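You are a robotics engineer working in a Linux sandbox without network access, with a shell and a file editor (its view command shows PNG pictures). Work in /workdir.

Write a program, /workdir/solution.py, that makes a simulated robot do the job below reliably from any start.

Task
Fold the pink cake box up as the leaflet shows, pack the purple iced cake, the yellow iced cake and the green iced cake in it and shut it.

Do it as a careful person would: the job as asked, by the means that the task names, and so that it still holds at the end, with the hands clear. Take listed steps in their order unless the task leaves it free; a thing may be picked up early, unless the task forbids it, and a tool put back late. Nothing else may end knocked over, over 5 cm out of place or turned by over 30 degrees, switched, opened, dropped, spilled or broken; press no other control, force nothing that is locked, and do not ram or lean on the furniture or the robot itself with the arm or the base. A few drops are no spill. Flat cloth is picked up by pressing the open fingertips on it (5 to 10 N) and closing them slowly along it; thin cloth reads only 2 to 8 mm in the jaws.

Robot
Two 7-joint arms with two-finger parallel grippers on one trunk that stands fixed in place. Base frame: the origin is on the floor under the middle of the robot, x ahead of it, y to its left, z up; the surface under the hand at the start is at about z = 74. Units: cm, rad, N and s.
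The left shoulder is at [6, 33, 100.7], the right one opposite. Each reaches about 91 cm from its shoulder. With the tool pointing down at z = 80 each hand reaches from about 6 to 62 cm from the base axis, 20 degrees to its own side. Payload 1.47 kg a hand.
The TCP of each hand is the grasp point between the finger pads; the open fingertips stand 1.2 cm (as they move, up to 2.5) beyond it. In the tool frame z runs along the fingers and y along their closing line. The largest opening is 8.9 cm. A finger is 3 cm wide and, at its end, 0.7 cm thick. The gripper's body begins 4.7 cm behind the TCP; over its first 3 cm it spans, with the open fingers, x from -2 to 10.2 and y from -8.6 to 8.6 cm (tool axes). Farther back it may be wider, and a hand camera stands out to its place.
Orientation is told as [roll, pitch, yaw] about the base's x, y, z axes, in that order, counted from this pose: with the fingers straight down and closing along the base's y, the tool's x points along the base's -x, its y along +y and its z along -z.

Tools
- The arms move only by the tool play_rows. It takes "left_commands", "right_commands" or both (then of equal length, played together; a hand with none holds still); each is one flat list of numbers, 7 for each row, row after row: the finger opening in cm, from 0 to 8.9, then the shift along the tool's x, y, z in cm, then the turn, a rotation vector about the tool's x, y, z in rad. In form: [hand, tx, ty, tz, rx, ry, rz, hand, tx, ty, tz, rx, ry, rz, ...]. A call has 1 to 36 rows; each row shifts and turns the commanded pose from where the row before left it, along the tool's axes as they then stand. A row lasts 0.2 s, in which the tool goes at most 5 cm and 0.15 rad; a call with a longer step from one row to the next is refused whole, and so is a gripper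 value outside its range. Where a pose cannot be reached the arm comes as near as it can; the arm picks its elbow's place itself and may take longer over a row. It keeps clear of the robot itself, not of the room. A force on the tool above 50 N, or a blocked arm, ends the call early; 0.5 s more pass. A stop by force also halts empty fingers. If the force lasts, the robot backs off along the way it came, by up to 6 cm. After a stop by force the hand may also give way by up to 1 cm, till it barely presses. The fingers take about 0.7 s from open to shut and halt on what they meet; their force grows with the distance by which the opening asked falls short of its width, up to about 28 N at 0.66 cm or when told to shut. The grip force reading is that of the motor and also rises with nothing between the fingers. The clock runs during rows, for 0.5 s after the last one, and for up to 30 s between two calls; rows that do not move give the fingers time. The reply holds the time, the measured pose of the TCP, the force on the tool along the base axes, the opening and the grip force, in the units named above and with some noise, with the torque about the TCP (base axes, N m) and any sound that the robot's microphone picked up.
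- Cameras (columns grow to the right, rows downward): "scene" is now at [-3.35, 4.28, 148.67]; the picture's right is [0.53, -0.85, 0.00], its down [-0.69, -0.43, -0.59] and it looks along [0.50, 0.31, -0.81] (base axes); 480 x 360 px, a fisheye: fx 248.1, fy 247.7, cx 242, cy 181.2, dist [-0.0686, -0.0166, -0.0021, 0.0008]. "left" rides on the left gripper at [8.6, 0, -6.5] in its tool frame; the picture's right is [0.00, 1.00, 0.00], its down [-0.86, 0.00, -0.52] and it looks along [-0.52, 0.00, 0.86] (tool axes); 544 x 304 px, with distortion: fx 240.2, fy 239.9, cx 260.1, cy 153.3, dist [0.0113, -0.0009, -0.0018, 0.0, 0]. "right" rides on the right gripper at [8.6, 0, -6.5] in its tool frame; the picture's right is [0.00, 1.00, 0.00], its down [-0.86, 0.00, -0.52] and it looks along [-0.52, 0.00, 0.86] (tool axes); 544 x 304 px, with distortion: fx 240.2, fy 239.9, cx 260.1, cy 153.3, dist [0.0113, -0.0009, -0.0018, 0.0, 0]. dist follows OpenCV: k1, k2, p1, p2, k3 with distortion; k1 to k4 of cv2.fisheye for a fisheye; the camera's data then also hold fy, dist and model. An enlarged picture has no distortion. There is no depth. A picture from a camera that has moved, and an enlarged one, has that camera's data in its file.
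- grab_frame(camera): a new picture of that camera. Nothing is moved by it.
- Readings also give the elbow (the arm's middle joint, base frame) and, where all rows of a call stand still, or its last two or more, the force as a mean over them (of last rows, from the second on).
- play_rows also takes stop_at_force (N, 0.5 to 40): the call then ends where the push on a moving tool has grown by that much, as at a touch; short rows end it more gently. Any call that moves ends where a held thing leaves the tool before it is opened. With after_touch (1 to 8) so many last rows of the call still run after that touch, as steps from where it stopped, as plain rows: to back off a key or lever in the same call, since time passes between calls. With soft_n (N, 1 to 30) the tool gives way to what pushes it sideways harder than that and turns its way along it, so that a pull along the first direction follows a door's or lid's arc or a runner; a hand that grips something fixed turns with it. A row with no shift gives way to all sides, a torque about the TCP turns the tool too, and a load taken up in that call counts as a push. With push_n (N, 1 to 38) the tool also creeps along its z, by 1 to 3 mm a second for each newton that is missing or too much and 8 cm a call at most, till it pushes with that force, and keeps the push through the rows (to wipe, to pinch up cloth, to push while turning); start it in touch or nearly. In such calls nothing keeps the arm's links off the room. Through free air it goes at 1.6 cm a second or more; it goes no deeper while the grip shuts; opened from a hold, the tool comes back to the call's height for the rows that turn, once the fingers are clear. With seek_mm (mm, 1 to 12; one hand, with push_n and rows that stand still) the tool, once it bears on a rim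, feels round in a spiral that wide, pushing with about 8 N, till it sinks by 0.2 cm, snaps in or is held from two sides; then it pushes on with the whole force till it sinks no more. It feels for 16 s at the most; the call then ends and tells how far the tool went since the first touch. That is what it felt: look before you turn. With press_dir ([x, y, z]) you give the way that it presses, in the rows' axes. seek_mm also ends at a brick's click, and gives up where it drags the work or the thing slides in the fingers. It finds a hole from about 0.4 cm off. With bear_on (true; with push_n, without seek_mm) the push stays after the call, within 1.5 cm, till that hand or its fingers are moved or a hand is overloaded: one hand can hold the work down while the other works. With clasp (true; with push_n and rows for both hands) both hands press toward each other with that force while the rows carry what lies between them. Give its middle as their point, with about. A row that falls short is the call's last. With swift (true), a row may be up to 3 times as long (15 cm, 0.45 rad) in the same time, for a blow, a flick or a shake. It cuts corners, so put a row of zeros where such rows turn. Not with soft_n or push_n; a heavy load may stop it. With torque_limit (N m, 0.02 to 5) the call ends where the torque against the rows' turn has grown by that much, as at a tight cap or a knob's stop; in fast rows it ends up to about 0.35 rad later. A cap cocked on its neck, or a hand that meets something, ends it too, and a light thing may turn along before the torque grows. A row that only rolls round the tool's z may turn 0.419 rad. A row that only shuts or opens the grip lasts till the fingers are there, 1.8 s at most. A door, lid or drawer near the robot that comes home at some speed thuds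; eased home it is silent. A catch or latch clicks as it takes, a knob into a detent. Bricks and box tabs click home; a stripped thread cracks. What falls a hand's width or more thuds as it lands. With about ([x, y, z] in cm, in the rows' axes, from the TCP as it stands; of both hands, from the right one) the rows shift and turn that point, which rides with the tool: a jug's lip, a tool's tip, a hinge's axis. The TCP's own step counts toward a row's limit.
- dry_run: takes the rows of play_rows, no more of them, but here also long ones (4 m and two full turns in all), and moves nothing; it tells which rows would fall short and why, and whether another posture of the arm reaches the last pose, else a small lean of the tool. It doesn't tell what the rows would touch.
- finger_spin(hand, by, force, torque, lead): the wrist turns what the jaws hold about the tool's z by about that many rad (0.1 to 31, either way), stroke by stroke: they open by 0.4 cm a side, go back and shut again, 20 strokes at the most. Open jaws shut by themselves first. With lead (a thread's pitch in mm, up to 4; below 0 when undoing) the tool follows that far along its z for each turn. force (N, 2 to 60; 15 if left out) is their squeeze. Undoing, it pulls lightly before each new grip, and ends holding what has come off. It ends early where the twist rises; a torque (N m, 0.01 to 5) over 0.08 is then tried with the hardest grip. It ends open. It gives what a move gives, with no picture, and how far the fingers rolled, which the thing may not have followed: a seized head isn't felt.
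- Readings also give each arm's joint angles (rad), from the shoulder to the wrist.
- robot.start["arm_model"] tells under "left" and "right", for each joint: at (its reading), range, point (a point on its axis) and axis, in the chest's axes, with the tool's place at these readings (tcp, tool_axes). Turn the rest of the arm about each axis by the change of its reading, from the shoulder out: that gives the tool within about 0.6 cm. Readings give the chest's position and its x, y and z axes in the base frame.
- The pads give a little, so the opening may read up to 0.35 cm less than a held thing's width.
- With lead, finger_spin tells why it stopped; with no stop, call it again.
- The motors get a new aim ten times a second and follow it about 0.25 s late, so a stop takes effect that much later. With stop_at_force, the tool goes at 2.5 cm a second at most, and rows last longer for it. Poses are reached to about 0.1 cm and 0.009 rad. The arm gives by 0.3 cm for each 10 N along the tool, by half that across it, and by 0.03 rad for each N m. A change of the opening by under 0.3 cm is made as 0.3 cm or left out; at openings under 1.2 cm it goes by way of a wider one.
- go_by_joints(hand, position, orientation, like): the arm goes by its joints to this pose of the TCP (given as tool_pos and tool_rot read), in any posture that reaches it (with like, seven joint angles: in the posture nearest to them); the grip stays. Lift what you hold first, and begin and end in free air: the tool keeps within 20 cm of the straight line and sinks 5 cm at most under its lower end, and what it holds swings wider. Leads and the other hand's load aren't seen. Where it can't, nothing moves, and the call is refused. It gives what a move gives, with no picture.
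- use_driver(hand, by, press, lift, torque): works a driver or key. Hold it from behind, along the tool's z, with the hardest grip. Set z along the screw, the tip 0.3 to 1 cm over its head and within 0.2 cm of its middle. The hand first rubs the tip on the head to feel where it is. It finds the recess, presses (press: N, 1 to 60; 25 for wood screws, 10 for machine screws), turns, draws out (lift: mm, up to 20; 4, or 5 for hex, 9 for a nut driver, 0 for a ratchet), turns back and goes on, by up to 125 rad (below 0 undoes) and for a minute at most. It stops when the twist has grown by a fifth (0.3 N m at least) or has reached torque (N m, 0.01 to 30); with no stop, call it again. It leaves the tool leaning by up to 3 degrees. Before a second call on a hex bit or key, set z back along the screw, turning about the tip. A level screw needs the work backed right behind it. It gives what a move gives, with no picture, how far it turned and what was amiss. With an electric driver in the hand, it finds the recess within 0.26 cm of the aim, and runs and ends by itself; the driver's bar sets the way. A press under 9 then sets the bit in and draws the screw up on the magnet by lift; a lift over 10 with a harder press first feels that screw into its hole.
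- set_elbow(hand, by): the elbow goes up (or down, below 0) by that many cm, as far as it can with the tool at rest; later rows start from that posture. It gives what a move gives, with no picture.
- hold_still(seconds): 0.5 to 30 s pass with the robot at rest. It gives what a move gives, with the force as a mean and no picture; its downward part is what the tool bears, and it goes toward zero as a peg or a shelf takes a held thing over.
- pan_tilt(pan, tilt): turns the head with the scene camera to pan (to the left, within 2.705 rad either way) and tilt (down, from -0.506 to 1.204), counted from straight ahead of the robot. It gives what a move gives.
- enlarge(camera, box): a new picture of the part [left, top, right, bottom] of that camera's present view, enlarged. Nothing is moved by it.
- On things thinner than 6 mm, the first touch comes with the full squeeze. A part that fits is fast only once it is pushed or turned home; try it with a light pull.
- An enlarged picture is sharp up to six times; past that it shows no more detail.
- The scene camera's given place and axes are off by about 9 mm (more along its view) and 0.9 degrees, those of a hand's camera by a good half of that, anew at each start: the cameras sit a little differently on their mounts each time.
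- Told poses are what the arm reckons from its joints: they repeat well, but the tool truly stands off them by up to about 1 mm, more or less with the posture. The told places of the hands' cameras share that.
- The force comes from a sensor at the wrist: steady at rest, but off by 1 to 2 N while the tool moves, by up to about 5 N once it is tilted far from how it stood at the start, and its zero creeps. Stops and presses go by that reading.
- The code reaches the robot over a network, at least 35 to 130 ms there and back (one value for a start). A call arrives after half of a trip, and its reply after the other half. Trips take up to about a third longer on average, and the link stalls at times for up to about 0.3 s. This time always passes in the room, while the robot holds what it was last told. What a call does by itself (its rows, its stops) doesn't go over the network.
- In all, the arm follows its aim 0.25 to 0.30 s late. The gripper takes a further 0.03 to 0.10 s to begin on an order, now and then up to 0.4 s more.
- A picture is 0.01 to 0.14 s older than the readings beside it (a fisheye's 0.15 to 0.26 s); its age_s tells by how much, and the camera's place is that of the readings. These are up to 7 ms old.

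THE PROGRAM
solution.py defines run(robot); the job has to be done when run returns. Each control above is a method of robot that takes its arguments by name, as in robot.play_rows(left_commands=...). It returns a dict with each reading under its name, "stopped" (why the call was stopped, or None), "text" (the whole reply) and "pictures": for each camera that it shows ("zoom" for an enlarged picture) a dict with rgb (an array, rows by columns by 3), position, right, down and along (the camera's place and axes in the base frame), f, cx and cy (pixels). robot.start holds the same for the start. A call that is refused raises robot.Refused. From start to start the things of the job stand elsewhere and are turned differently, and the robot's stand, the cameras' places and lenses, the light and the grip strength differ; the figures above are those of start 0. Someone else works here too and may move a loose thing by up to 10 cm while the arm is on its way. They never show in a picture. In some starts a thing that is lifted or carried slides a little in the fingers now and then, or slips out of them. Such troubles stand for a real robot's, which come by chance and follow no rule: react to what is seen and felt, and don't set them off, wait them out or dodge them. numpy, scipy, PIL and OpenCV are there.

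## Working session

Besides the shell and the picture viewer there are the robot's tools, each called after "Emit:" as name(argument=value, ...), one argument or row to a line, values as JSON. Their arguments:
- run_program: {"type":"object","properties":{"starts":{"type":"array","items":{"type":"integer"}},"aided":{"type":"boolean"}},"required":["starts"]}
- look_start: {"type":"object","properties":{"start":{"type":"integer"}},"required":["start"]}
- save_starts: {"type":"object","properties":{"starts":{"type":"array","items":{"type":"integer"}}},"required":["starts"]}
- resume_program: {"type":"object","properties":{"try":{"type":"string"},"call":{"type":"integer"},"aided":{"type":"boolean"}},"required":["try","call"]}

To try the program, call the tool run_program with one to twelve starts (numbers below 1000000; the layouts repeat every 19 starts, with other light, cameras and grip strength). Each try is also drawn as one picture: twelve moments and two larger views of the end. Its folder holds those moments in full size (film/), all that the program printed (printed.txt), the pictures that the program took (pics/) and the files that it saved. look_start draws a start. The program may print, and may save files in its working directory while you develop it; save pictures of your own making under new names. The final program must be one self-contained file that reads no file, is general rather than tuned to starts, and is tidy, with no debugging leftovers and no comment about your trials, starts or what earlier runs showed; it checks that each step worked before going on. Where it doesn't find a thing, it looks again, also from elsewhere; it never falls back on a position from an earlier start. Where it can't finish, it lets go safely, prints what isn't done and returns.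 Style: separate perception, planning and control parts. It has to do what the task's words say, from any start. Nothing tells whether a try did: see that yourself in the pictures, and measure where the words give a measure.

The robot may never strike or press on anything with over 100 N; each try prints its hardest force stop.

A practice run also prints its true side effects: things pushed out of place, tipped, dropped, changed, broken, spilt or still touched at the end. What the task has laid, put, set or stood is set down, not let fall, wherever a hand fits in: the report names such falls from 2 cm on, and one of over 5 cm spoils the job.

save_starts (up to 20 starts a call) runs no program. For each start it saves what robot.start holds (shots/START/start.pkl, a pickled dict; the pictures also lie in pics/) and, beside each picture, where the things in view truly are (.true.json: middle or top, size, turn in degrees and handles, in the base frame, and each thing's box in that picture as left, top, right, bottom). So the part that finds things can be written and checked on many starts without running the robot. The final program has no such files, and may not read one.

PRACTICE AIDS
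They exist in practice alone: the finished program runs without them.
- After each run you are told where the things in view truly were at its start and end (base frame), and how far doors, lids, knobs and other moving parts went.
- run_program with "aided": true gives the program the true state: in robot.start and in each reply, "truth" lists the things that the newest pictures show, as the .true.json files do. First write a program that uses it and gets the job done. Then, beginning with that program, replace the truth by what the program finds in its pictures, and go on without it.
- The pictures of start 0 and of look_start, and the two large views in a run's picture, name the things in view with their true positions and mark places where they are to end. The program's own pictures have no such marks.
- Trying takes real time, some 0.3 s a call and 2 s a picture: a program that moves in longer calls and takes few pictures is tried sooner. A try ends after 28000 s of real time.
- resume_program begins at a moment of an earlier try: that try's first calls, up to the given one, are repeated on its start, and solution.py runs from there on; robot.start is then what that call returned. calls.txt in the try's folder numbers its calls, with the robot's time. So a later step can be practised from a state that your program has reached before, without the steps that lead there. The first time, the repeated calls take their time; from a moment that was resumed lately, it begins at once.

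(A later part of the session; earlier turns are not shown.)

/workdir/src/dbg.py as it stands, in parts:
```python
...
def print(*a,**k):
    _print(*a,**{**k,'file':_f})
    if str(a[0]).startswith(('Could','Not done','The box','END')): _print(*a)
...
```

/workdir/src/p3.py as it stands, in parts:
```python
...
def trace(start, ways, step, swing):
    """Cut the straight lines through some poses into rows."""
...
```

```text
truly, parts that move: pink cake box right front ear turns from 90 (shut) to 0 (open) degrees: -0 at the start, -44.1 to 149 on the way, 89.5 at the end; pink cake box wall top turns from 90 (shut) to 0 (open) degrees: -0 at the start, -0.1 to 97.9 on the way, 81.1 at the end; pink cake box front wall turns from 90 (shut) to 0 (open) degrees: -0 at the start, -0 to 91.3 on the way, 89.4 at the end; pink cake box inner wall turns from 90 (shut) to 0 (open) degrees: 0 at the start, 0 to 108.7 on the way, 97.8 at the end; pink cake box right side turns from 90 (shut) to 0 (open) degrees: 0 at the start, -0.5 to 150.6 on the way, 89.6 at the end; pink cake box right back ear turns from 90 (shut) to 0 (open) degrees: 0 at the start, -44 to 144.2 on the way, 89.3 at the end; pink cake box left front ear turns from 90 (shut) to 0 (open) degrees: -0 at the start, -33.7 to 148.2 on the way, 89.5 at the end; pink cake box back wall turns from 90 (shut) to 0 (open) degrees: -0 at the start, -0.2 to 90.6 on the way, 87.1 at the end
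Could not pack the green cake: stopped in row 1 (right hand): the held thing left the tool; the commanded pose is now the measured one
The box is folded, packed and shut.
END [681 1091s] real 1370

start 8: the program ran to its end; ended at 1121 s after 659 calls; force stops 0; side effects: none; picture: runs/058_start8/film.png
truly, at the start (base frame, cm): pink cake box middle [51.7, 14.4, 74.1], turned -103.0 degrees; purple iced cake middle [44.5, 38.2, 75.2], turned -76.0 degrees; pink cake box inside top [51.9, 14.3, 74.3], turned -103.0 degrees; yellow iced cake middle [59.1, 35.2, 75.2], turned -174.0 degrees; green iced cake middle [45.9, -7.0, 75.2], turned 127.0 degrees; pink cake box right side middle [49.3, 3.8, 74.1], turned to 0.0 degrees (shut 90.0, open 0.0); pink cake box right back ear middle [57.9, 1.9, 74.1], turned to 0.0 degrees (shut 90.0, open 0.0); pink cake box right front ear middle [40.5, 5.8, 74.1], turned to -0.0 degrees (shut 90.0, open 0.0); pink cake box right lid wing middle [66.5, 1.0, 74.2], turned to 0.0 degrees (shut 90.0, open 0.0); pink cake box back wall middle [60.3, 12.4, 74.1], turned to -0.0 degrees (shut 90.0, open 0.0); pink cake box front wall middle [43.1, 16.3, 74.1], turned to -0.0 degrees (shut 90.0, open 0.0); pink cake box lid middle [68.4, 10.6, 74.2], turned to 0.0 degrees (shut 90.0, open 0.0); pink cake box wall top middle [40.7, 16.9, 74.1], turned to -0.0 degrees (shut 90.0, open 0.0); pink cake box inner wall middle [38.3, 17.4, 74.1], turned to -0.0 degrees (shut 90.0, open 0.0); pink cake box left front ear middle [45.3, 26.9, 74.1], turned to -0.0 degrees (shut 90.0, open 0.0); pink cake box left side middle [54.1, 24.9, 74.1], turned to 0.0 degrees (shut 90.0, open 0.0)
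truly, at the end (base frame, cm): pink cake box middle [48.0, 2.6, 74.1], turned -3.0 degrees; purple iced cake middle [43.2, 3.3, 75.5], turned -94.0 degrees; pink cake box inside top [48.0, 2.7, 74.3], turned -3.0 degrees; yellow iced cake middle [47.9, 3.0, 75.5], turned -94.0 degrees; green iced cake middle [52.7, 2.9, 75.5], turned 88.0 degrees; napkin middle [58.0, -34.4, 75.9], its own corners [[56.6, -37.1, 74.0], [47.5, -32.7, 74.1], [56.8, -25.9, 74.6], [70.9, -41.5, 74.1]], 24% lying open; pink cake box wall top middle [47.6, -3.8, 78.5], turned to 80.6 degrees (shut 90.0, open 0.0); pink cake box front wall middle [47.6, -4.1, 76.3], turned to 89.4 degrees (shut 90.0, open 0.0); pink cake box inner wall middle [47.6, -3.4, 76.4], turned to 98.3 degrees (shut 90.0, open 0.0); pink cake box left front ear middle [41.7, -3.5, 76.3], turned to 89.5 degrees (shut 90.0, open 0.0); pink cake box lid flap middle [47.7, -3.0, 76.7], turned to 86.4 degrees (shut 90.0, open 0.0); pink cake box right front ear middle [53.6, -4.1, 76.3], turned to 89.5 degrees (shut 90.0, open 0.0); pink cake box back wall middle [48.3, 9.3, 76.3], turned to 87.0 degrees (shut 90.0, open 0.0); pink cake box left back ear middle [42.1, 9.2, 76.3], turned to 89.3 degrees (shut 90.0, open 0.0); pink cake box right back ear middle [54.5, 8.6, 76.3], turned to 89.3 degrees (shut 90.0, open 0.0); pink cake box lid middle [48.0, 3.3, 78.4], turned to 93.1 degrees (shut 90.0, open 0.0)
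truly, parts that move: pink cake box right side turns from 90 (shut) to 0 (open) degrees: 0 at the start, -0.2 to 150.7 on the way, 89.7 at the end; pink cake box right back ear turns from 90 (shut) to 0 (open) degrees: 0 at the start, -44.2 to 144.5 on the way, 89.3 at the end; pink cake box right front ear turns from 90 (shut) to 0 (open) degrees: -0 at the start, -44.3 to 149.2 on the way, 89.5 at the end; pink cake box right lid wing turns from 90 (shut) to 0 (open) degrees: 0 at the start, 0 to 157.6 on the way, 93.5 at the end; pink cake box back wall turns from 90 (shut) to 0 (open) degrees: -0 at the start, -0.3 to 90.6 on the way, 87 at the end; pink cake box front wall turns from 90 (shut) to 0 (open) degrees: -0 at the start, -0.1 to 90.6 on the way, 89.4 at the end; pink cake box lid turns from 90 (shut) to 0 (open) degrees: 0 at the start, -0.2 to 93.1 on the way, 93.1 at the end; pink cake box wall top turns from 90 (shut) to 0 (open) degrees: -0 at the start, -0.1 to 98.4 on the way, 80.6 at the end
Could not pack the yellow cake: stopped in row 4 (left hand): the held thing left the tool; the commanded pose is now the measured one
The box is folded, packed and shut.
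END [659 1121s] real 1332

start 10: the program ran to its end; ended at 1112 s after 670 calls; force stops 0; side effects: none; picture: runs/058_start10/film.png
truly, at the start (base frame, cm): pink cake box middle [51.0, 17.8, 74.1], turned 81.0 degrees; purple iced cake middle [45.1, 37.3, 75.2], turned 34.0 degrees; pink cake box inside top [50.8, 17.8, 74.3], turned 81.0 degrees; yellow iced cake middle [57.9, 41.5, 75.2], turned -154.0 degrees; green iced cake middle [51.7, -2.2, 75.2], turned -20.0 degrees; pink cake box left side middle [49.3, 7.1, 74.1], turned to 0.0 degrees (shut 90.0, open 0.0); pink cake box left back ear middle [40.7, 8.5, 74.1], turned to 0.0 degrees (shut 90.0, open 0.0); pink cake box left front ear middle [58.3, 5.7, 74.1], turned to -0.0 degrees (shut 90.0, open 0.0); pink cake box right lid wing middle [35.4, 30.2, 74.1], turned to 0.0 degrees (shut 90.0, open 0.0); pink cake box left lid wing middle [32.3, 10.8, 74.1], turned to 0.0 degrees (shut 90.0, open 0.0); pink cake box back wall middle [42.3, 19.2, 74.1], turned to -0.0 degrees (shut 90.0, open 0.0); pink cake box right back ear middle [44.0, 29.8, 74.1], turned to 0.0 degrees (shut 90.0, open 0.0); pink cake box front wall middle [59.7, 16.4, 74.1], turned to -0.0 degrees (shut 90.0, open 0.0); pink cake box lid flap middle [26.3, 21.7, 74.1], turned to -0.0 degrees (shut 90.0, open 0.0); pink cake box wall top middle [62.2, 16.0, 74.1], turned to -0.0 degrees (shut 90.0, open 0.0); pink cake box lid middle [34.1, 20.5, 74.1], turned to -0.0 degrees (shut 90.0, open 0.0)
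truly, at the end (base frame, cm): pink cake box middle [48.1, 2.8, 74.1], turned 1.0 degrees; purple iced cake middle [60.9, 4.0, 75.2], turned 93.0 degrees; pink cake box inside top [48.1, 2.9, 74.3], turned 1.0 degrees; yellow iced cake middle [57.9, 41.5, 75.2], turned -154.0 degrees; green iced cake middle [55.7, -19.2, 75.2], turned -20.0 degrees; pink cake box lid flap middle [47.7, 18.9, 88.7], turned to 65.4 degrees (shut 90.0, open 0.0); pink cake box right lid wing middle [55.9, 15.1, 83.4], turned to 92.9 degrees (shut 90.0, open 0.0); pink cake box lid middle [47.8, 16.0, 82.2], turned to 6.7 degrees (shut 90.0, open 0.0); pink cake box left lid wing middle [39.7, 14.7, 83.4], turned to 92.5 degrees (shut 90.0, open 0.0); pink cake box right side middle [56.7, 3.0, 76.3], turned to 90.5 degrees (shut 90.0, open 0.0); pink cake box right back ear middle [54.1, 9.4, 76.3], turned to 86.9 degrees (shut 90.0, open 0.0); pink cake box wall top middle [48.3, -3.6, 78.5], turned to 80.8 degrees (shut 90.0, open 0.0); pink cake box inner wall middle [48.3, -3.2, 76.4], turned to 98.1 degrees (shut 90.0, open 0.0); pink cake box front wall middle [48.3, -3.9, 76.3], turned to 89.4 degrees (shut 90.0, open 0.0); pink cake box back wall middle [47.9, 10.9, 75.7], turned to 46.7 degrees (shut 90.0, open 0.0); pink cake box left back ear middle [41.7, 9.1, 76.3], turned to 86.3 degrees (shut 90.0, open 0.0)
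truly, parts that move: pink cake box left side turns from 90 (shut) to 0 (open) degrees: 0 at the start, 0 to 151.4 on the way, 89.9 at the end; pink cake box left back ear turns from 90 (shut) to 0 (open) degrees: 0 at the start, -47.9 to 143.3 on the way, 86.3 at the end; pink cake box left front ear turns from 90 (shut) to 0 (open) degrees: -0 at the start, -48 to 148.4 on the way, 89.6 at the end; pink cake box right lid wing turns from 90 (shut) to 0 (open) degrees: 0 at the start, 0 to 156.5 on the way, 92.9 at the end; pink cake box left lid wing turns from 90 (shut) to 0 (open) degrees: 0 at the start, 0 to 155.7 on the way, 92.5 at the end; pink cake box back wall turns from 90 (shut) to 0 (open) degrees: -0 at the start, -0.3 to 46.9 on the way, 46.7 at the end; pink cake box right back ear turns from 90 (shut) to 0 (open) degrees: 0 at the start, -54.4 to 145 on the way, 86.9 at the end; pink cake box front wall turns from 90 (shut) to 0 (open) degrees: -0 at the start, -0 to 91.5 on the way, 89.4 at the end
Could not roll the inner wall over the ears: the tabs did not click home
Could not pack the purple cake: stopped in row 15 (left hand): the held thing left the tool; the commanded pose is now the measured one
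Could not pack the purple cake: the purple cake does not keep still
Could not pack the purple cake: the purple cake does not keep still
Could not pack the purple cake: the purple cake does not keep still
Not done: pack the purple cake, pack the yellow cake, pack the green cake, shut the lid
END [670 1112s] real 1412

start 11: the program ran to its end; ended at 1089 s after 659 calls; force stops 0; side effects: none; picture: runs/058_start11/film.png
truly, at the start (base frame, cm): pink cake box middle [50.9, 24.0, 74.1], turned -99.0 degrees; purple iced cake middle [38.5, 48.1, 75.2], turned -17.0 degrees; pink cake box inside top [51.1, 24.0, 74.3], turned -99.0 degrees; yellow iced cake middle [61.6, 47.1, 75.2], turned 119.0 degrees; green iced cake middle [41.3, 7.2, 75.2], turned 170.0 degrees; pink cake box right side middle [49.3, 13.4, 74.1], turned to 0.0 degrees (shut 90.0, open 0.0); pink cake box right front ear middle [40.3, 14.8, 74.1], turned to -0.0 degrees (shut 90.0, open 0.0); pink cake box right back ear middle [57.9, 12.0, 74.1], turned to 0.0 degrees (shut 90.0, open 0.0); pink cake box left front ear middle [43.6, 36.1, 74.1], turned to -0.0 degrees (shut 90.0, open 0.0); pink cake box right lid wing middle [66.6, 11.7, 74.1], turned to 0.0 degrees (shut 90.0, open 0.0); pink cake box left side middle [52.6, 34.7, 74.1], turned to 0.0 degrees (shut 90.0, open 0.0); pink cake box front wall middle [42.2, 25.4, 74.1], turned to -0.0 degrees (shut 90.0, open 0.0); pink cake box wall top middle [39.7, 25.8, 74.1], turned to -0.0 degrees (shut 90.0, open 0.0); pink cake box back wall middle [59.6, 22.7, 74.1], turned to -0.0 degrees (shut 90.0, open 0.0); pink cake box inner wall middle [37.3, 26.2, 74.1], turned to 0.0 degrees (shut 90.0,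 open 0.0); napkin middle [58.1, -24.4, 75.9], its own corners [[56.6, -27.1, 74.0], [47.6, -22.7, 74.1], [56.8, -15.9, 74.6], [70.9, -31.4, 74.1]], 24% lying open
truly, at the end (base frame, cm): pink cake box middle [47.7, 12.3, 74.1], turned -2.0 degrees; purple iced cake middle [42.8, 12.9, 75.5], turned -92.0 degrees; pink cake box inside top [47.7, 12.5, 74.3], turned -2.0 degrees; yellow iced cake middle [47.6, 12.9, 75.5], turned 90.0 degrees; green iced cake middle [52.4, 12.8, 75.5], turned 87.0 degrees; napkin middle [58.1, -24.4, 75.9], its own corners [[56.6, -27.1, 74.0], [47.6, -22.7, 74.1], [56.8, -15.9, 74.6], [70.9, -31.4, 74.1]], 24% lying open; pink cake box wall top middle [47.5, 6.0, 78.5], turned to 81.7 degrees (shut 90.0, open 0.0); pink cake box front wall middle [47.5, 5.6, 76.3], turned to 89.4 degrees (shut 90.0, open 0.0); pink cake box left front ear middle [41.6, 6.1, 76.3], turned to 89.5 degrees (shut 90.0, open 0.0); pink cake box inner wall middle [47.5, 6.3, 76.4], turned to 97.3 degrees (shut 90.0, open 0.0); pink cake box lid flap middle [47.5, 6.8, 76.2], turned to 84.5 degrees (shut 90.0, open 0.0); pink cake box right front ear middle [53.4, 5.8, 76.3], turned to 89.5 degrees (shut 90.0, open 0.0); pink cake box back wall middle [47.9, 19.1, 76.3], turned to 87.2 degrees (shut 90.0, open 0.0); pink cake box left back ear middle [41.6, 18.8, 76.3], turned to 89.3 degrees (shut 90.0, open 0.0); pink cake box right back ear middle [54.1, 18.5, 76.3], turned to 89.4 degrees (shut 90.0, open 0.0); pink cake box lid middle [47.7, 13.0, 78.2], turned to 95.1 degrees (shut 90.0, open 0.0)
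truly, parts that move: pink cake box right side turns from 90 (shut) to 0 (open) degrees: 0 at the start, -0.1 to 150.9 on the way, 90 at the end; pink cake box right front ear turns from 90 (shut) to 0 (open) degrees: -0 at the start, -45.4 to 149 on the way, 89.5 at the end; pink cake box right back ear turns from 90 (shut) to 0 (open) degrees: 0 at the start, -45.4 to 143.9 on the way, 89.4 at the end; pink cake box left front ear turns from 90 (shut) to 0 (open) degrees: -0 at the start, -31.3 to 145.1 on the way, 89.5 at the end; pink cake box right lid wing turns from 90 (shut) to 0 (open) degrees: 0 at the start, 0 to 159.1 on the way, 94.4 at the end; pink cake box left side turns from 90 (shut) to 0 (open) degrees: 0 at the start, 0 to 147.4 on the way, 89.9 at the end; pink cake box front wall turns from 90 (shut) to 0 (open) degrees: -0 at the start, -0 to 91.5 on the way, 89.4 at the end; pink cake box wall top turns from 90 (shut) to 0 (open) degrees: -0 at the start, -0.1 to 98.2 on the way, 81.7 at the end
Could not pack the green cake: stopped in row 3 (right hand): the held thing left the tool; the commanded pose is now the measured one
The box is folded, packed and shut.
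END [659 1089s] real 1308

start 13: the program ran to its end; ended at 1088 s after 634 calls; force stops 0; side effects: none; picture: runs/058_start13/film.png
truly, at the start (base frame, cm): pink cake box middle [41.3, 20.3, 74.1], turned -64.0 degrees; purple iced cake middle [33.2, 47.2, 75.2], turned -1.0 degrees; pink cake box inside top [41.5, 20.4, 74.3], turned -64.0 degrees; yellow iced cake middle [45.7, 44.2, 75.2], turned -77.0 degrees; green iced cake middle [39.3, -2.4, 75.2], turned 12.0 degrees; pink cake box right front ear middle [38.0, 6.6, 74.1], turned to -0.0 degrees (shut 90.0, open 0.0); pink cake box right side middle [46.1, 10.6, 74.1], turned to 0.0 degrees (shut 90.0, open 0.0); pink cake box front wall middle [33.4, 16.4, 74.1], turned to -0.0 degrees (shut 90.0, open 0.0); pink cake box wall top middle [31.2, 15.3, 74.1], turned to -0.0 degrees (shut 90.0, open 0.0); pink cake box left front ear middle [28.4, 25.9, 74.1], turned to -0.0 degrees (shut 90.0, open 0.0); pink cake box inner wall middle [29.0, 14.2, 74.1], turned to 0.0 degrees (shut 90.0, open 0.0); pink cake box left side middle [36.5, 30.0, 74.1], turned to 0.0 degrees (shut 90.0, open 0.0); pink cake box right back ear middle [53.9, 14.5, 74.1], turned to 0.0 degrees (shut 90.0, open 0.0); pink cake box left back ear middle [44.3, 33.8, 74.1], turned to 0.0 degrees (shut 90.0, open 0.0); pink cake box back wall middle [49.2, 24.2, 74.1], turned to -0.0 degrees (shut 90.0, open 0.0); pink cake box left lid wing middle [52.5, 36.8, 74.1], turned to 0.0 degrees (shut 90.0, open 0.0)
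truly, at the end (base frame, cm): pink cake box middle [43.4, 7.8, 74.1], turned -5.0 degrees; purple iced cake middle [38.8, 8.8, 75.5], turned 86.0 degrees; pink cake box inside top [43.4, 8.0, 74.3], turned -5.0 degrees; yellow iced cake middle [43.6, 8.2, 75.5], turned -92.0 degrees; green iced cake middle [48.3, 7.7, 75.5], turned 85.0 degrees; napkin middle [53.1, -29.4, 75.9], its own corners [[51.6, -32.1, 74.0], [42.6, -27.7, 74.1], [51.8, -20.9, 74.6], [65.9, -36.5, 74.1]], 24% lying open; pink cake box wall top middle [42.8, 1.5, 78.5], turned to 81.4 degrees (shut 90.0, open 0.0); pink cake box front wall middle [42.8, 1.1, 76.3], turned to 89.4 degrees (shut 90.0, open 0.0); pink cake box inner wall middle [42.9, 1.9, 76.4], turned to 97.6 degrees (shut 90.0, open 0.0); pink cake box lid flap middle [42.9, 2.3, 76.4], turned to 86.1 degrees (shut 90.0, open 0.0); pink cake box right front ear middle [48.7, 0.9, 76.2], turned to 89.6 degrees (shut 90.0, open 0.0); pink cake box left front ear middle [36.9, 2.0, 76.3], turned to 89.5 degrees (shut 90.0, open 0.0); pink cake box left back ear middle [37.8, 14.7, 76.3], turned to 89.4 degrees (shut 90.0, open 0.0); pink cake box back wall middle [44.0, 14.5, 76.3], turned to 87.9 degrees (shut 90.0, open 0.0); pink cake box right back ear middle [50.1, 13.5, 76.2], turned to 89.4 degrees (shut 90.0, open 0.0); pink cake box lid middle [43.5, 8.4, 78.3], turned to 93.6 degrees (shut 90.0, open 0.0)
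truly, parts that move: pink cake box right front ear turns from 90 (shut) to 0 (open) degrees: -0 at the start, -60.5 to 143.9 on the way, 89.6 at the end; pink cake box right side turns from 90 (shut) to 0 (open) degrees: 0 at the start, -0.1 to 155.3 on the way, 91.1 at the end; pink cake box front wall turns from 90 (shut) to 0 (open) degrees: -0 at the start, -0 to 90.7 on the way, 89.4 at the end; pink cake box wall top turns from 90 (shut) to 0 (open) degrees: -0 at the start, -0.2 to 98.7 on the way, 81.4 at the end; pink cake box left front ear turns from 90 (shut) to 0 (open) degrees: -0 at the start, -27.6 to 147 on the way, 89.5 at the end; pink cake box inner wall turns from 90 (shut) to 0 (open) degrees: 0 at the start, 0 to 108.9 on the way, 97.6 at the end; pink cake box left side turns from 90 (shut) to 0 (open) degrees: 0 at the start, 0 to 145.9 on the way, 89.3 at the end; pink cake box right back ear turns from 90 (shut) to 0 (open) degrees: 0 at the start, -60.5 to 146.2 on the way, 89.4 at the end
The box is folded, packed and shut.
END [634 1088s] real 1294

start 14: the program ran to its end; ended at 1038 s after 624 calls; force stops 0; side effects: none; picture: runs/058_start14/film.png
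truly, at the start (base frame, cm): pink cake box middle [37.5, 25.9, 74.1], turned -86.0 degrees; purple iced cake middle [40.3, 52.4, 75.2], turned 107.0 degrees; pink cake box inside top [37.7, 26.0, 74.3], turned -86.0 degrees; yellow iced cake middle [51.7, 46.0, 75.2], turned 41.0 degrees; green iced cake middle [36.5, 5.6, 75.2], turned 130.0 degrees; pink cake box right back ear middle [47.1, 15.9, 74.1], turned to 0.0 degrees (shut 90.0, open 0.0); pink cake box right side middle [38.4, 15.2, 74.1], turned to 0.0 degrees (shut 90.0, open 0.0); pink cake box right lid wing middle [55.6, 17.5, 74.1], turned to 0.0 degrees (shut 90.0, open 0.0); pink cake box right front ear middle [29.4, 14.5, 74.1], turned to -0.0 degrees (shut 90.0, open 0.0); pink cake box back wall middle [46.3, 26.6, 74.1], turned to -0.0 degrees (shut 90.0, open 0.0); napkin middle [53.0, -24.4, 75.9], its own corners [[51.6, -27.1, 74.0], [42.5, -22.7, 74.1], [51.8, -15.9, 74.6], [65.9, -31.5, 74.1]], 24% lying open; pink cake box lid middle [54.6, 27.3, 74.1], turned to -0.0 degrees (shut 90.0, open 0.0); pink cake box left side middle [36.7, 36.7, 74.1], turned to 0.0 degrees (shut 90.0, open 0.0); pink cake box front wall middle [28.7, 25.3, 74.1], turned to -0.0 degrees (shut 90.0, open 0.0); pink cake box left back ear middle [45.4, 37.4, 74.1], turned to 0.0 degrees (shut 90.0, open 0.0); pink cake box left front ear middle [27.7, 36.0, 74.1], turned to -0.0 degrees (shut 90.0, open 0.0)
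truly, at the end (base frame, cm): pink cake box middle [47.1, 12.4, 74.1], turned -5.0 degrees; purple iced cake middle [42.4, 13.4, 75.5], turned 86.0 degrees; pink cake box inside top [47.1, 12.6, 74.3], turned -5.0 degrees; yellow iced cake middle [47.2, 12.9, 75.5], turned 84.0 degrees; green iced cake middle [51.9, 12.6, 75.5], turned 84.0 degrees; napkin middle [53.0, -24.4, 75.9], its own corners [[51.6, -27.1, 74.0], [42.5, -22.7, 74.1], [51.8, -15.9, 74.6], [65.9, -31.5, 74.1]], 24% lying open; pink cake box wall top middle [46.5, 6.1, 78.5], turned to 81.4 degrees (shut 90.0, open 0.0); pink cake box front wall middle [46.5, 5.8, 76.3], turned to 89.4 degrees (shut 90.0, open 0.0); pink cake box inner wall middle [46.5, 6.5, 76.4], turned to 97.5 degrees (shut 90.0, open 0.0); pink cake box lid flap middle [46.6, 6.9, 76.7], turned to 86.5 degrees (shut 90.0, open 0.0); pink cake box left front ear middle [40.6, 6.6, 76.3], turned to 89.5 degrees (shut 90.0, open 0.0); pink cake box right front ear middle [52.4, 5.6, 76.3], turned to 89.5 degrees (shut 90.0, open 0.0); pink cake box left back ear middle [41.4, 19.3, 76.3], turned to 89.3 degrees (shut 90.0, open 0.0); pink cake box back wall middle [47.6, 19.2, 76.3], turned to 87.0 degrees (shut 90.0, open 0.0); pink cake box right back ear middle [53.8, 18.2, 76.3], turned to 89.3 degrees (shut 90.0, open 0.0); pink cake box lid middle [47.1, 13.1, 78.4], turned to 93.0 degrees (shut 90.0, open 0.0)
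truly, parts that move: pink cake box right back ear turns from 90 (shut) to 0 (open) degrees: 0 at the start, -53.5 to 145 on the way, 89.3 at the end; pink cake box right side turns from 90 (shut) to 0 (open) degrees: 0 at the start, -0.1 to 153.2 on the way, 89.9 at the end; pink cake box right lid wing turns from 90 (shut) to 0 (open) degrees: 0 at the start, 0 to 157.9 on the way, 93.7 at the end; pink cake box right front ear turns from 90 (shut) to 0 (open) degrees: -0 at the start, -53.5 to 147.2 on the way, 89.5 at the end; pink cake box back wall turns from 90 (shut) to 0 (open) degrees: -0 at the start, -0.3 to 90.6 on the way, 87 at the end; pink cake box lid turns from 90 (shut) to 0 (open) degrees: -0 at the start, -0.2 to 93.3 on the way, 93 at the end; pink cake box left side turns from 90 (shut) to 0 (open) degrees: 0 at the start, 0 to 146.6 on the way, 89.3 at the end; pink cake box front wall turns from 90 (shut) to 0 (open) degrees: -0 at the start, -0 to 90.7 on the way, 89.4 at the end
The box is folded, packed and shut.
END [624 1038s] real 1249

start 17: the program ran to its end; ended at 822 s after 489 calls; force stops 0; side effects: none; picture: runs/058_start17/film.png
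truly, at the start (base frame, cm): pink cake box middle [44.8, 14.5, 74.1], turned -73.0 degrees; purple iced cake middle [43.5, 38.5, 75.2], turned -122.0 degrees; pink cake box inside top [45.0, 14.5, 74.3], turned -73.0 degrees; yellow iced cake middle [35.3, 37.5, 75.2], turned -172.0 degrees; green iced cake middle [54.4, -7.2, 75.2], turned -18.0 degrees; pink cake box right front ear middle [39.4, 1.5, 74.1], turned to -0.0 degrees (shut 90.0, open 0.0); pink cake box front wall middle [36.4, 11.9, 74.1], turned to -0.0 degrees (shut 90.0, open 0.0); pink cake box right side middle [48.0, 4.1, 74.1], turned to 0.0 degrees (shut 90.0, open 0.0); pink cake box wall top middle [34.0, 11.2, 74.1], turned to -0.0 degrees (shut 90.0, open 0.0); pink cake box inner wall middle [31.7, 10.4, 74.1], turned to 0.0 degrees (shut 90.0, open 0.0); pink cake box right back ear middle [56.4, 6.8, 74.1], turned to 0.0 degrees (shut 90.0, open 0.0); pink cake box left side middle [41.7, 24.8, 74.1], turned to 0.0 degrees (shut 90.0, open 0.0); pink cake box left front ear middle [33.0, 22.1, 74.1], turned to -0.0 degrees (shut 90.0, open 0.0); pink cake box back wall middle [53.3, 17.1, 74.1], turned to -0.0 degrees (shut 90.0, open 0.0); pink cake box left back ear middle [50.0, 27.4, 74.1], turned to 0.0 degrees (shut 90.0, open 0.0); pink cake box right lid wing middle [64.3, 10.2, 74.1], turned to 0.0 degrees (shut 90.0, open 0.0)
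truly, at the end (base frame, cm): pink cake box middle [46.4, 2.5, 74.1], turned -4.0 degrees; purple iced cake middle [43.5, 38.5, 75.2], turned -122.0 degrees; pink cake box inside top [46.5, 2.7, 74.3], turned -4.0 degrees; yellow iced cake middle [35.3, 37.5, 75.2], turned -172.0 degrees; green iced cake middle [55.2, -19.6, 75.2], turned -18.0 degrees; pink cake box left back ear middle [40.6, 9.4, 76.4], turned to 85.4 degrees (shut 90.0, open 0.0); pink cake box right back ear middle [53.2, 8.5, 76.4], turned to 85.6 degrees (shut 90.0, open 0.0); pink cake box back wall middle [47.1, 11.3, 74.2], turned to 0.1 degrees (shut 90.0, open 0.0); pink cake box left side middle [37.7, 3.1, 76.3], turned to 88.2 degrees (shut 90.0, open 0.0); pink cake box right side middle [55.2, 1.9, 76.3], turned to 87.6 degrees (shut 90.0, open 0.0); pink cake box inner wall middle [45.9, -4.9, 79.1], turned to 71.7 degrees (shut 90.0, open 0.0); pink cake box lid middle [47.7, 19.6, 74.2], turned to -0.1 degrees (shut 90.0, open 0.0); pink cake box left front ear middle [40.0, -3.5, 76.4], turned to 88.4 degrees (shut 90.0, open 0.0); pink cake box right front ear middle [52.0, -4.5, 76.4], turned to 85.3 degrees (shut 90.0, open 0.0); pink cake box wall top middle [45.8, -6.8, 77.9], turned to 32.9 degrees (shut 90.0, open 0.0); pink cake box front wall middle [45.9, -5.5, 75.9], turned to 52.2 degrees (shut 90.0, open 0.0)
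truly, parts that move: pink cake box right front ear turns from 90 (shut) to 0 (open) degrees: -0 at the start, -50.6 to 144.8 on the way, 85.3 at the end; pink cake box front wall turns from 90 (shut) to 0 (open) degrees: -0 at the start, -0 to 92.3 on the way, 52.2 at the end; pink cake box right side turns from 90 (shut) to 0 (open) degrees: 0 at the start, -0.1 to 152.4 on the way, 87.6 at the end; pink cake box wall top turns from 90 (shut) to 0 (open) degrees: -0 at the start, -0.1 to 60.3 on the way, 32.9 at the end; pink cake box inner wall turns from 90 (shut) to 0 (open) degrees: 0 at the start, 0 to 121.1 on the way, 71.7 at the end; pink cake box right back ear turns from 90 (shut) to 0 (open) degrees: 0 at the start, -50.6 to 145.6 on the way, 85.6 at the end; pink cake box left side turns from 90 (shut) to 0 (open) degrees: 0 at the start, 0 to 148.4 on the way, 88.2 at the end; pink cake box left front ear turns from 90 (shut) to 0 (open) degrees: -0 at the start, -35.8 to 150.1 on the way, 88.4 at the end
Could not roll the inner wall over the ears: the tabs did not click home
Could not roll the inner wall over the ears: the tabs did not click home
Could not roll the inner wall over the ears: the tabs did not click home
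Could not roll the inner wall over the ears: the tabs did not click home
Not done: roll the inner wall over the ears, fold the near wing, fold the far wing, fold the flap, raise the back wall, pack the purple cake, pack the yellow cake, pack the green cake, shut the lid
END [489 822s] real 1013

start 18: the program ran to its end; ended at 1056 s after 658 calls; force stops 0; side effects: none; picture: runs/058_start18/film.png
truly, at the start (base frame, cm): pink cake box middle [47.5, 12.4, 74.1], turned -70.0 degrees; purple iced cake middle [45.3, 31.1, 75.2], turned -51.0 degrees; pink cake box inside top [47.7, 12.4, 74.3], turned -70.0 degrees; yellow iced cake middle [38.7, 41.2, 75.2], turned -82.0 degrees; green iced cake middle [50.7, -7.1, 75.2], turned -174.0 degrees; pink cake box left back ear middle [52.0, 25.5, 74.1], turned to 0.0 degrees (shut 90.0, open 0.0); pink cake box left side middle [43.8, 22.5, 74.1], turned to 0.0 degrees (shut 90.0, open 0.0); pink cake box left lid wing middle [60.5, 27.6, 74.1], turned to 0.0 degrees (shut 90.0, open 0.0); pink cake box right front ear middle [42.8, -0.9, 74.1], turned to -0.0 degrees (shut 90.0, open 0.0); pink cake box left front ear middle [35.3, 19.4, 74.1], turned to -0.0 degrees (shut 90.0, open 0.0); pink cake box right side middle [51.3, 2.2, 74.1], turned to 0.0 degrees (shut 90.0, open 0.0); pink cake box front wall middle [39.2, 9.3, 74.1], turned to -0.0 degrees (shut 90.0, open 0.0); pink cake box wall top middle [36.9, 8.5, 74.1], turned to -0.0 degrees (shut 90.0, open 0.0); pink cake box inner wall middle [34.6, 7.6, 74.1], turned to 0.0 degrees (shut 90.0, open 0.0); pink cake box right back ear middle [59.5, 5.3, 74.1], turned to 0.0 degrees (shut 90.0, open 0.0); pink cake box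 back wall middle [55.8, 15.4, 74.1], turned to -0.0 degrees (shut 90.0, open 0.0)
truly, at the end (base frame, cm): pink cake box middle [47.5, 2.6, 74.1], turned -4.0 degrees; purple iced cake middle [42.9, 3.5, 75.5], turned -93.0 degrees; pink cake box inside top [47.5, 2.8, 74.3], turned -4.0 degrees; yellow iced cake middle [47.5, 3.1, 75.5], turned -91.0 degrees; napkin middle [53.1, -34.4, 75.9], its own corners [[51.6, -37.1, 74.0], [42.6, -32.7, 74.1], [51.8, -25.9, 74.6], [65.9, -41.5, 74.1]], 24% lying open; pink cake box wall top middle [47.1, -3.7, 78.5], turned to 81.5 degrees (shut 90.0, open 0.0); pink cake box front wall middle [47.0, -4.1, 76.3], turned to 89.4 degrees (shut 90.0, open 0.0); pink cake box inner wall middle [47.1, -3.4, 76.4], turned to 97.5 degrees (shut 90.0, open 0.0); pink cake box left front ear middle [41.1, -3.3, 76.3], turned to 89.5 degrees (shut 90.0, open 0.0); pink cake box lid flap middle [47.1, -2.9, 76.5], turned to 85.7 degrees (shut 90.0, open 0.0); pink cake box right front ear middle [53.0, -4.1, 76.3], turned to 89.5 degrees (shut 90.0, open 0.0); pink cake box back wall middle [47.9, 9.4, 76.3], turned to 87.1 degrees (shut 90.0, open 0.0); pink cake box left back ear middle [41.6, 9.3, 76.3], turned to 89.3 degrees (shut 90.0, open 0.0); pink cake box right back ear middle [54.1, 8.6, 76.3], turned to 89.3 degrees (shut 90.0, open 0.0); pink cake box lid middle [47.5, 3.3, 78.3], turned to 93.8 degrees (shut 90.0, open 0.0); pink cake box left side middle [38.8, 3.1, 76.3], turned to 89.5 degrees (shut 90.0, open 0.0)
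truly, parts that move: pink cake box left back ear turns from 90 (shut) to 0 (open) degrees: 0 at the start, -33.8 to 144.4 on the way, 89.3 at the end; pink cake box left side turns from 90 (shut) to 0 (open) degrees: 0 at the start, 0 to 147.9 on the way, 89.5 at the end; pink cake box left lid wing turns from 90 (shut) to 0 (open) degrees: 0 at the start, 0 to 156.5 on the way, 93 at the end; pink cake box right front ear turns from 90 (shut) to 0 (open) degrees: -0 at the start, -56.8 to 145.3 on the way, 89.5 at the end; pink cake box left front ear turns from 90 (shut) to 0 (open) degrees: -0 at the start, -33.9 to 147.7 on the way, 89.5 at the end; pink cake box right side turns from 90 (shut) to 0 (open) degrees: 0 at the start, -0.1 to 154.2 on the way, 89.8 at the end; pink cake box front wall turns from 90 (shut) to 0 (open) degrees: -0 at the start, -0.1 to 90.7 on the way, 89.4 at the end; pink cake box wall top turns from 90 (shut) to 0 (open) degrees: -0 at the start, -0.1 to 98.4 on the way, 81.5 at the end
The box is folded, packed and shut.
END [658 1056s] real 1258
```

```bash
cd /workdir && python3 dev/d.py '058*' 14 | cut -c1-140 | grep -v "= RS\|The box\|END\|STEP 17" | head -70
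```

```text
##### 058_start10
STEP 14 [538 946s] pack the purple cake
   cake [548 956s] purple 1 [44.81 37.37] 33 0.09 err [-0.29 0.07] -1 0
   cake [575 994s] purple 1 NONE [60.9, 4.0, 75.2]
   cake [580 1001s] purple 1 NONE [60.9, 4.0, 75.2]
   cake [585 1008s] purple 1 NONE [60.9, 4.0, 75.2]
   cake [590 1014s] purple 1 NONE [60.9, 4.0, 75.2]
   cake [595 1020s] purple 1 NONE [60.9, 4.0, 75.2]
   cake [600 1027s] purple 1 [59.92 3.61] 33 0.83 err [-0.98 -0.39] -60 0
   Could not pack the purple cake: the purple cake does not keep still
   cake [611 1040s] purple 1 NONE [60.9, 4.0, 75.2]
   cake [616 1046s] purple 1 NONE [60.9, 4.0, 75.2]
   cake [621 1053s] purple 1 NONE [60.9, 4.0, 75.2]
   cake [626 1060s] purple 1 NONE [60.9, 4.0, 75.2]
   cake [631 1066s] purple 1 NONE [60.9, 4.0, 75.2]
   cake [636 1072s] purple 1 NONE [60.9, 4.0, 75.2]
   Could not pack the purple cake: the purple cake does not keep still
   cake [647 1082s] purple 1 NONE [60.9, 4.0, 75.2]
   cake [652 1088s] purple 1 NONE [60.9, 4.0, 75.2]
   cake [657 1095s] purple 1 NONE [60.9, 4.0, 75.2]
   cake [662 1101s] purple 1 [59.92 4.03] -30 0.8 err [-0.98 0.03] 57 0
   cake [668 1108s] purple 1 [60.19 3.63] 51 0.64 err [-0.71 -0.37] -42 0
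   Could not pack the purple cake: the purple cake does not keep still
##### 058_start11
STEP 14 [518 897s] pack the purple cake
   cake [528 908s] purple 1 [38.24 47.97] -16 0.12 err [-0.26 -0.13] 1 0
##### 058_start13
STEP 14 [494 892s] pack the purple cake
   cake [500 898s] purple 1 [34.15 47.62] 3 0.19 err [0.95 0.42] 4 0
   cake [504 904s] purple 1 [33.08 47.46] -3 0.12 err [-0.12 0.26] -2 0
   cake [525 925s] purple 1 [32.2 46.7] -3 0.13 err [-0.1 0.3] -3 0
STEP 15 [545 957s] pack the yellow cake
   cake [555 967s] yellow 1 [45.7 44.28] -81 0.16 err [0. 0.08] -4 0
STEP 16 [575 996s] pack the green cake
   cake [585 1005s] green 1 [ 34.1 -14.3] 11 0.11 err [-0.3 -0.1] -1 0
##### 058_start14
STEP 16 [555 938s] pack the green cake
   share [568 950s] green 0 [-0.94 -5.87 1.22] 132.0 0 [0.1, 0.1]
   crease lid 98.0 true 93.0
##### 058_start15
STEP 14 [522 954s] pack the purple cake
   share [535 970s] purple 0 [-5.21 -1.95 1.21] -141.0 0 [0.1, 0.1]
STEP 15 [562 1007s] pack the yellow cake
   cake [593 1040s] yellow 1 [44.11 38.36] -68 0.14 err [ 0.01 -0.04] -4 0
##### 058_start17
##### 058_start18
STEP 15 [548 907s] pack the yellow cake
   cake [558 917s] yellow 1 [38.51 41.49] -82 0.19 err [-0.19 0.29] 0 0
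##### 058_start5
STEP 16 [596 990s] pack the green cake
   fit [601 994s] rs 0.93/293 at [47.69 8. 73.88] -2.7 err [-0.31 -0. ] 0.3
##### 058_start7
##### 058_start8
STEP 15 [544 960s] pack the yellow cake
   cake [554 970s] yellow 1 [59.12 35.46] 7 0.14 err [0.02 0.26] 1 0
   cake [579 999s] yellow 1 [64.88 35.15] 4 0.13 err [0.08 0.25] 1 0
```

```bash
cd /workdir && python3 dev/d.py '058_start17' 7 | cut -c1-140; grep -n "STEP 9\|STEP 10" runs/058_start17/dbg.txt runs/058_start10/dbg.txt runs/057_start0/dbg.txt runs/058_start18/dbg.txt; cat > dev/tr.py <<'E'
import sys,re
# tr.py RUN first last [angles]
r,a,z=sys.argv[1],int(sys.argv[2]),int(sys.argv[3]); names=(sys.argv[4] if len(sys.argv)>4 else 'RS LS RFE LFE FW WT IW').split()
for l in open(f'/workdir/runs/{r}/trace.txt'):
    n=int(l[1:].split()[0])
    if a<=n<=z:
        p=l.split('|'); print(re.sub(r' +',' ',re.sub(r'\d+s\]',']',p[0])+' '.join(x for x in p[1].split() if x.split('=')[0] in names)).replace('[ ','['))
E
```

```text
##### 058_start17
STEP 7 [307 497s] fold the near front ear
   = RS=84 LS=81 RFE=85 LFE=88 RBE=86 LBE=86
STEP 8 [318 519s] raise the front wall
   = RS=84 LS=81 RFE=85 LFE=88 RBE=86 LBE=86 FW=41 WT=5 IW=1
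STEP 9 [335 553s] roll the inner wall over the ears
   Could not roll the inner wall over the ears: the tabs did not click home
   Could not roll the inner wall over the ears: the tabs did not click home
   fit [434 723s] rs 0.93/115 at [46.19 2.43 73.9 ] -5.2 err [-0.21 -0.07] -2.2
   Could not roll the inner wall over the ears: the tabs did not click home
   Could not roll the inner wall over the ears: the tabs did not click home
   = RS=88 LS=88 RFE=85 LFE=88 RBE=86 LBE=85 FW=52 WT=33 IW=72
   END [489 822s] real 1013
runs/058_start17/dbg.txt:85:STEP 9 [335 553s] roll the inner wall over the ears real 688 cpu 38
runs/058_start10/dbg.txt:90:STEP 9 [333 557s] roll the inner wall over the ears real 735 cpu 37
runs/058_start10/dbg.txt:101:STEP 10 [402 687s] fold the near wing real 901 cpu 39
runs/057_start0/dbg.txt:82:STEP 9 [320 547s] roll the inner wall over the ears real 827 cpu 47
runs/057_start0/dbg.txt:94:STEP 10 [389 675s] fold the near wing real 974 cpu 48
runs/058_start18/dbg.txt:92:STEP 9 [355 562s] roll the inner wall over the ears real 687 cpu 39
runs/058_start18/dbg.txt:97:STEP 10 [383 617s] fold the near wing real 752 cpu 40
```

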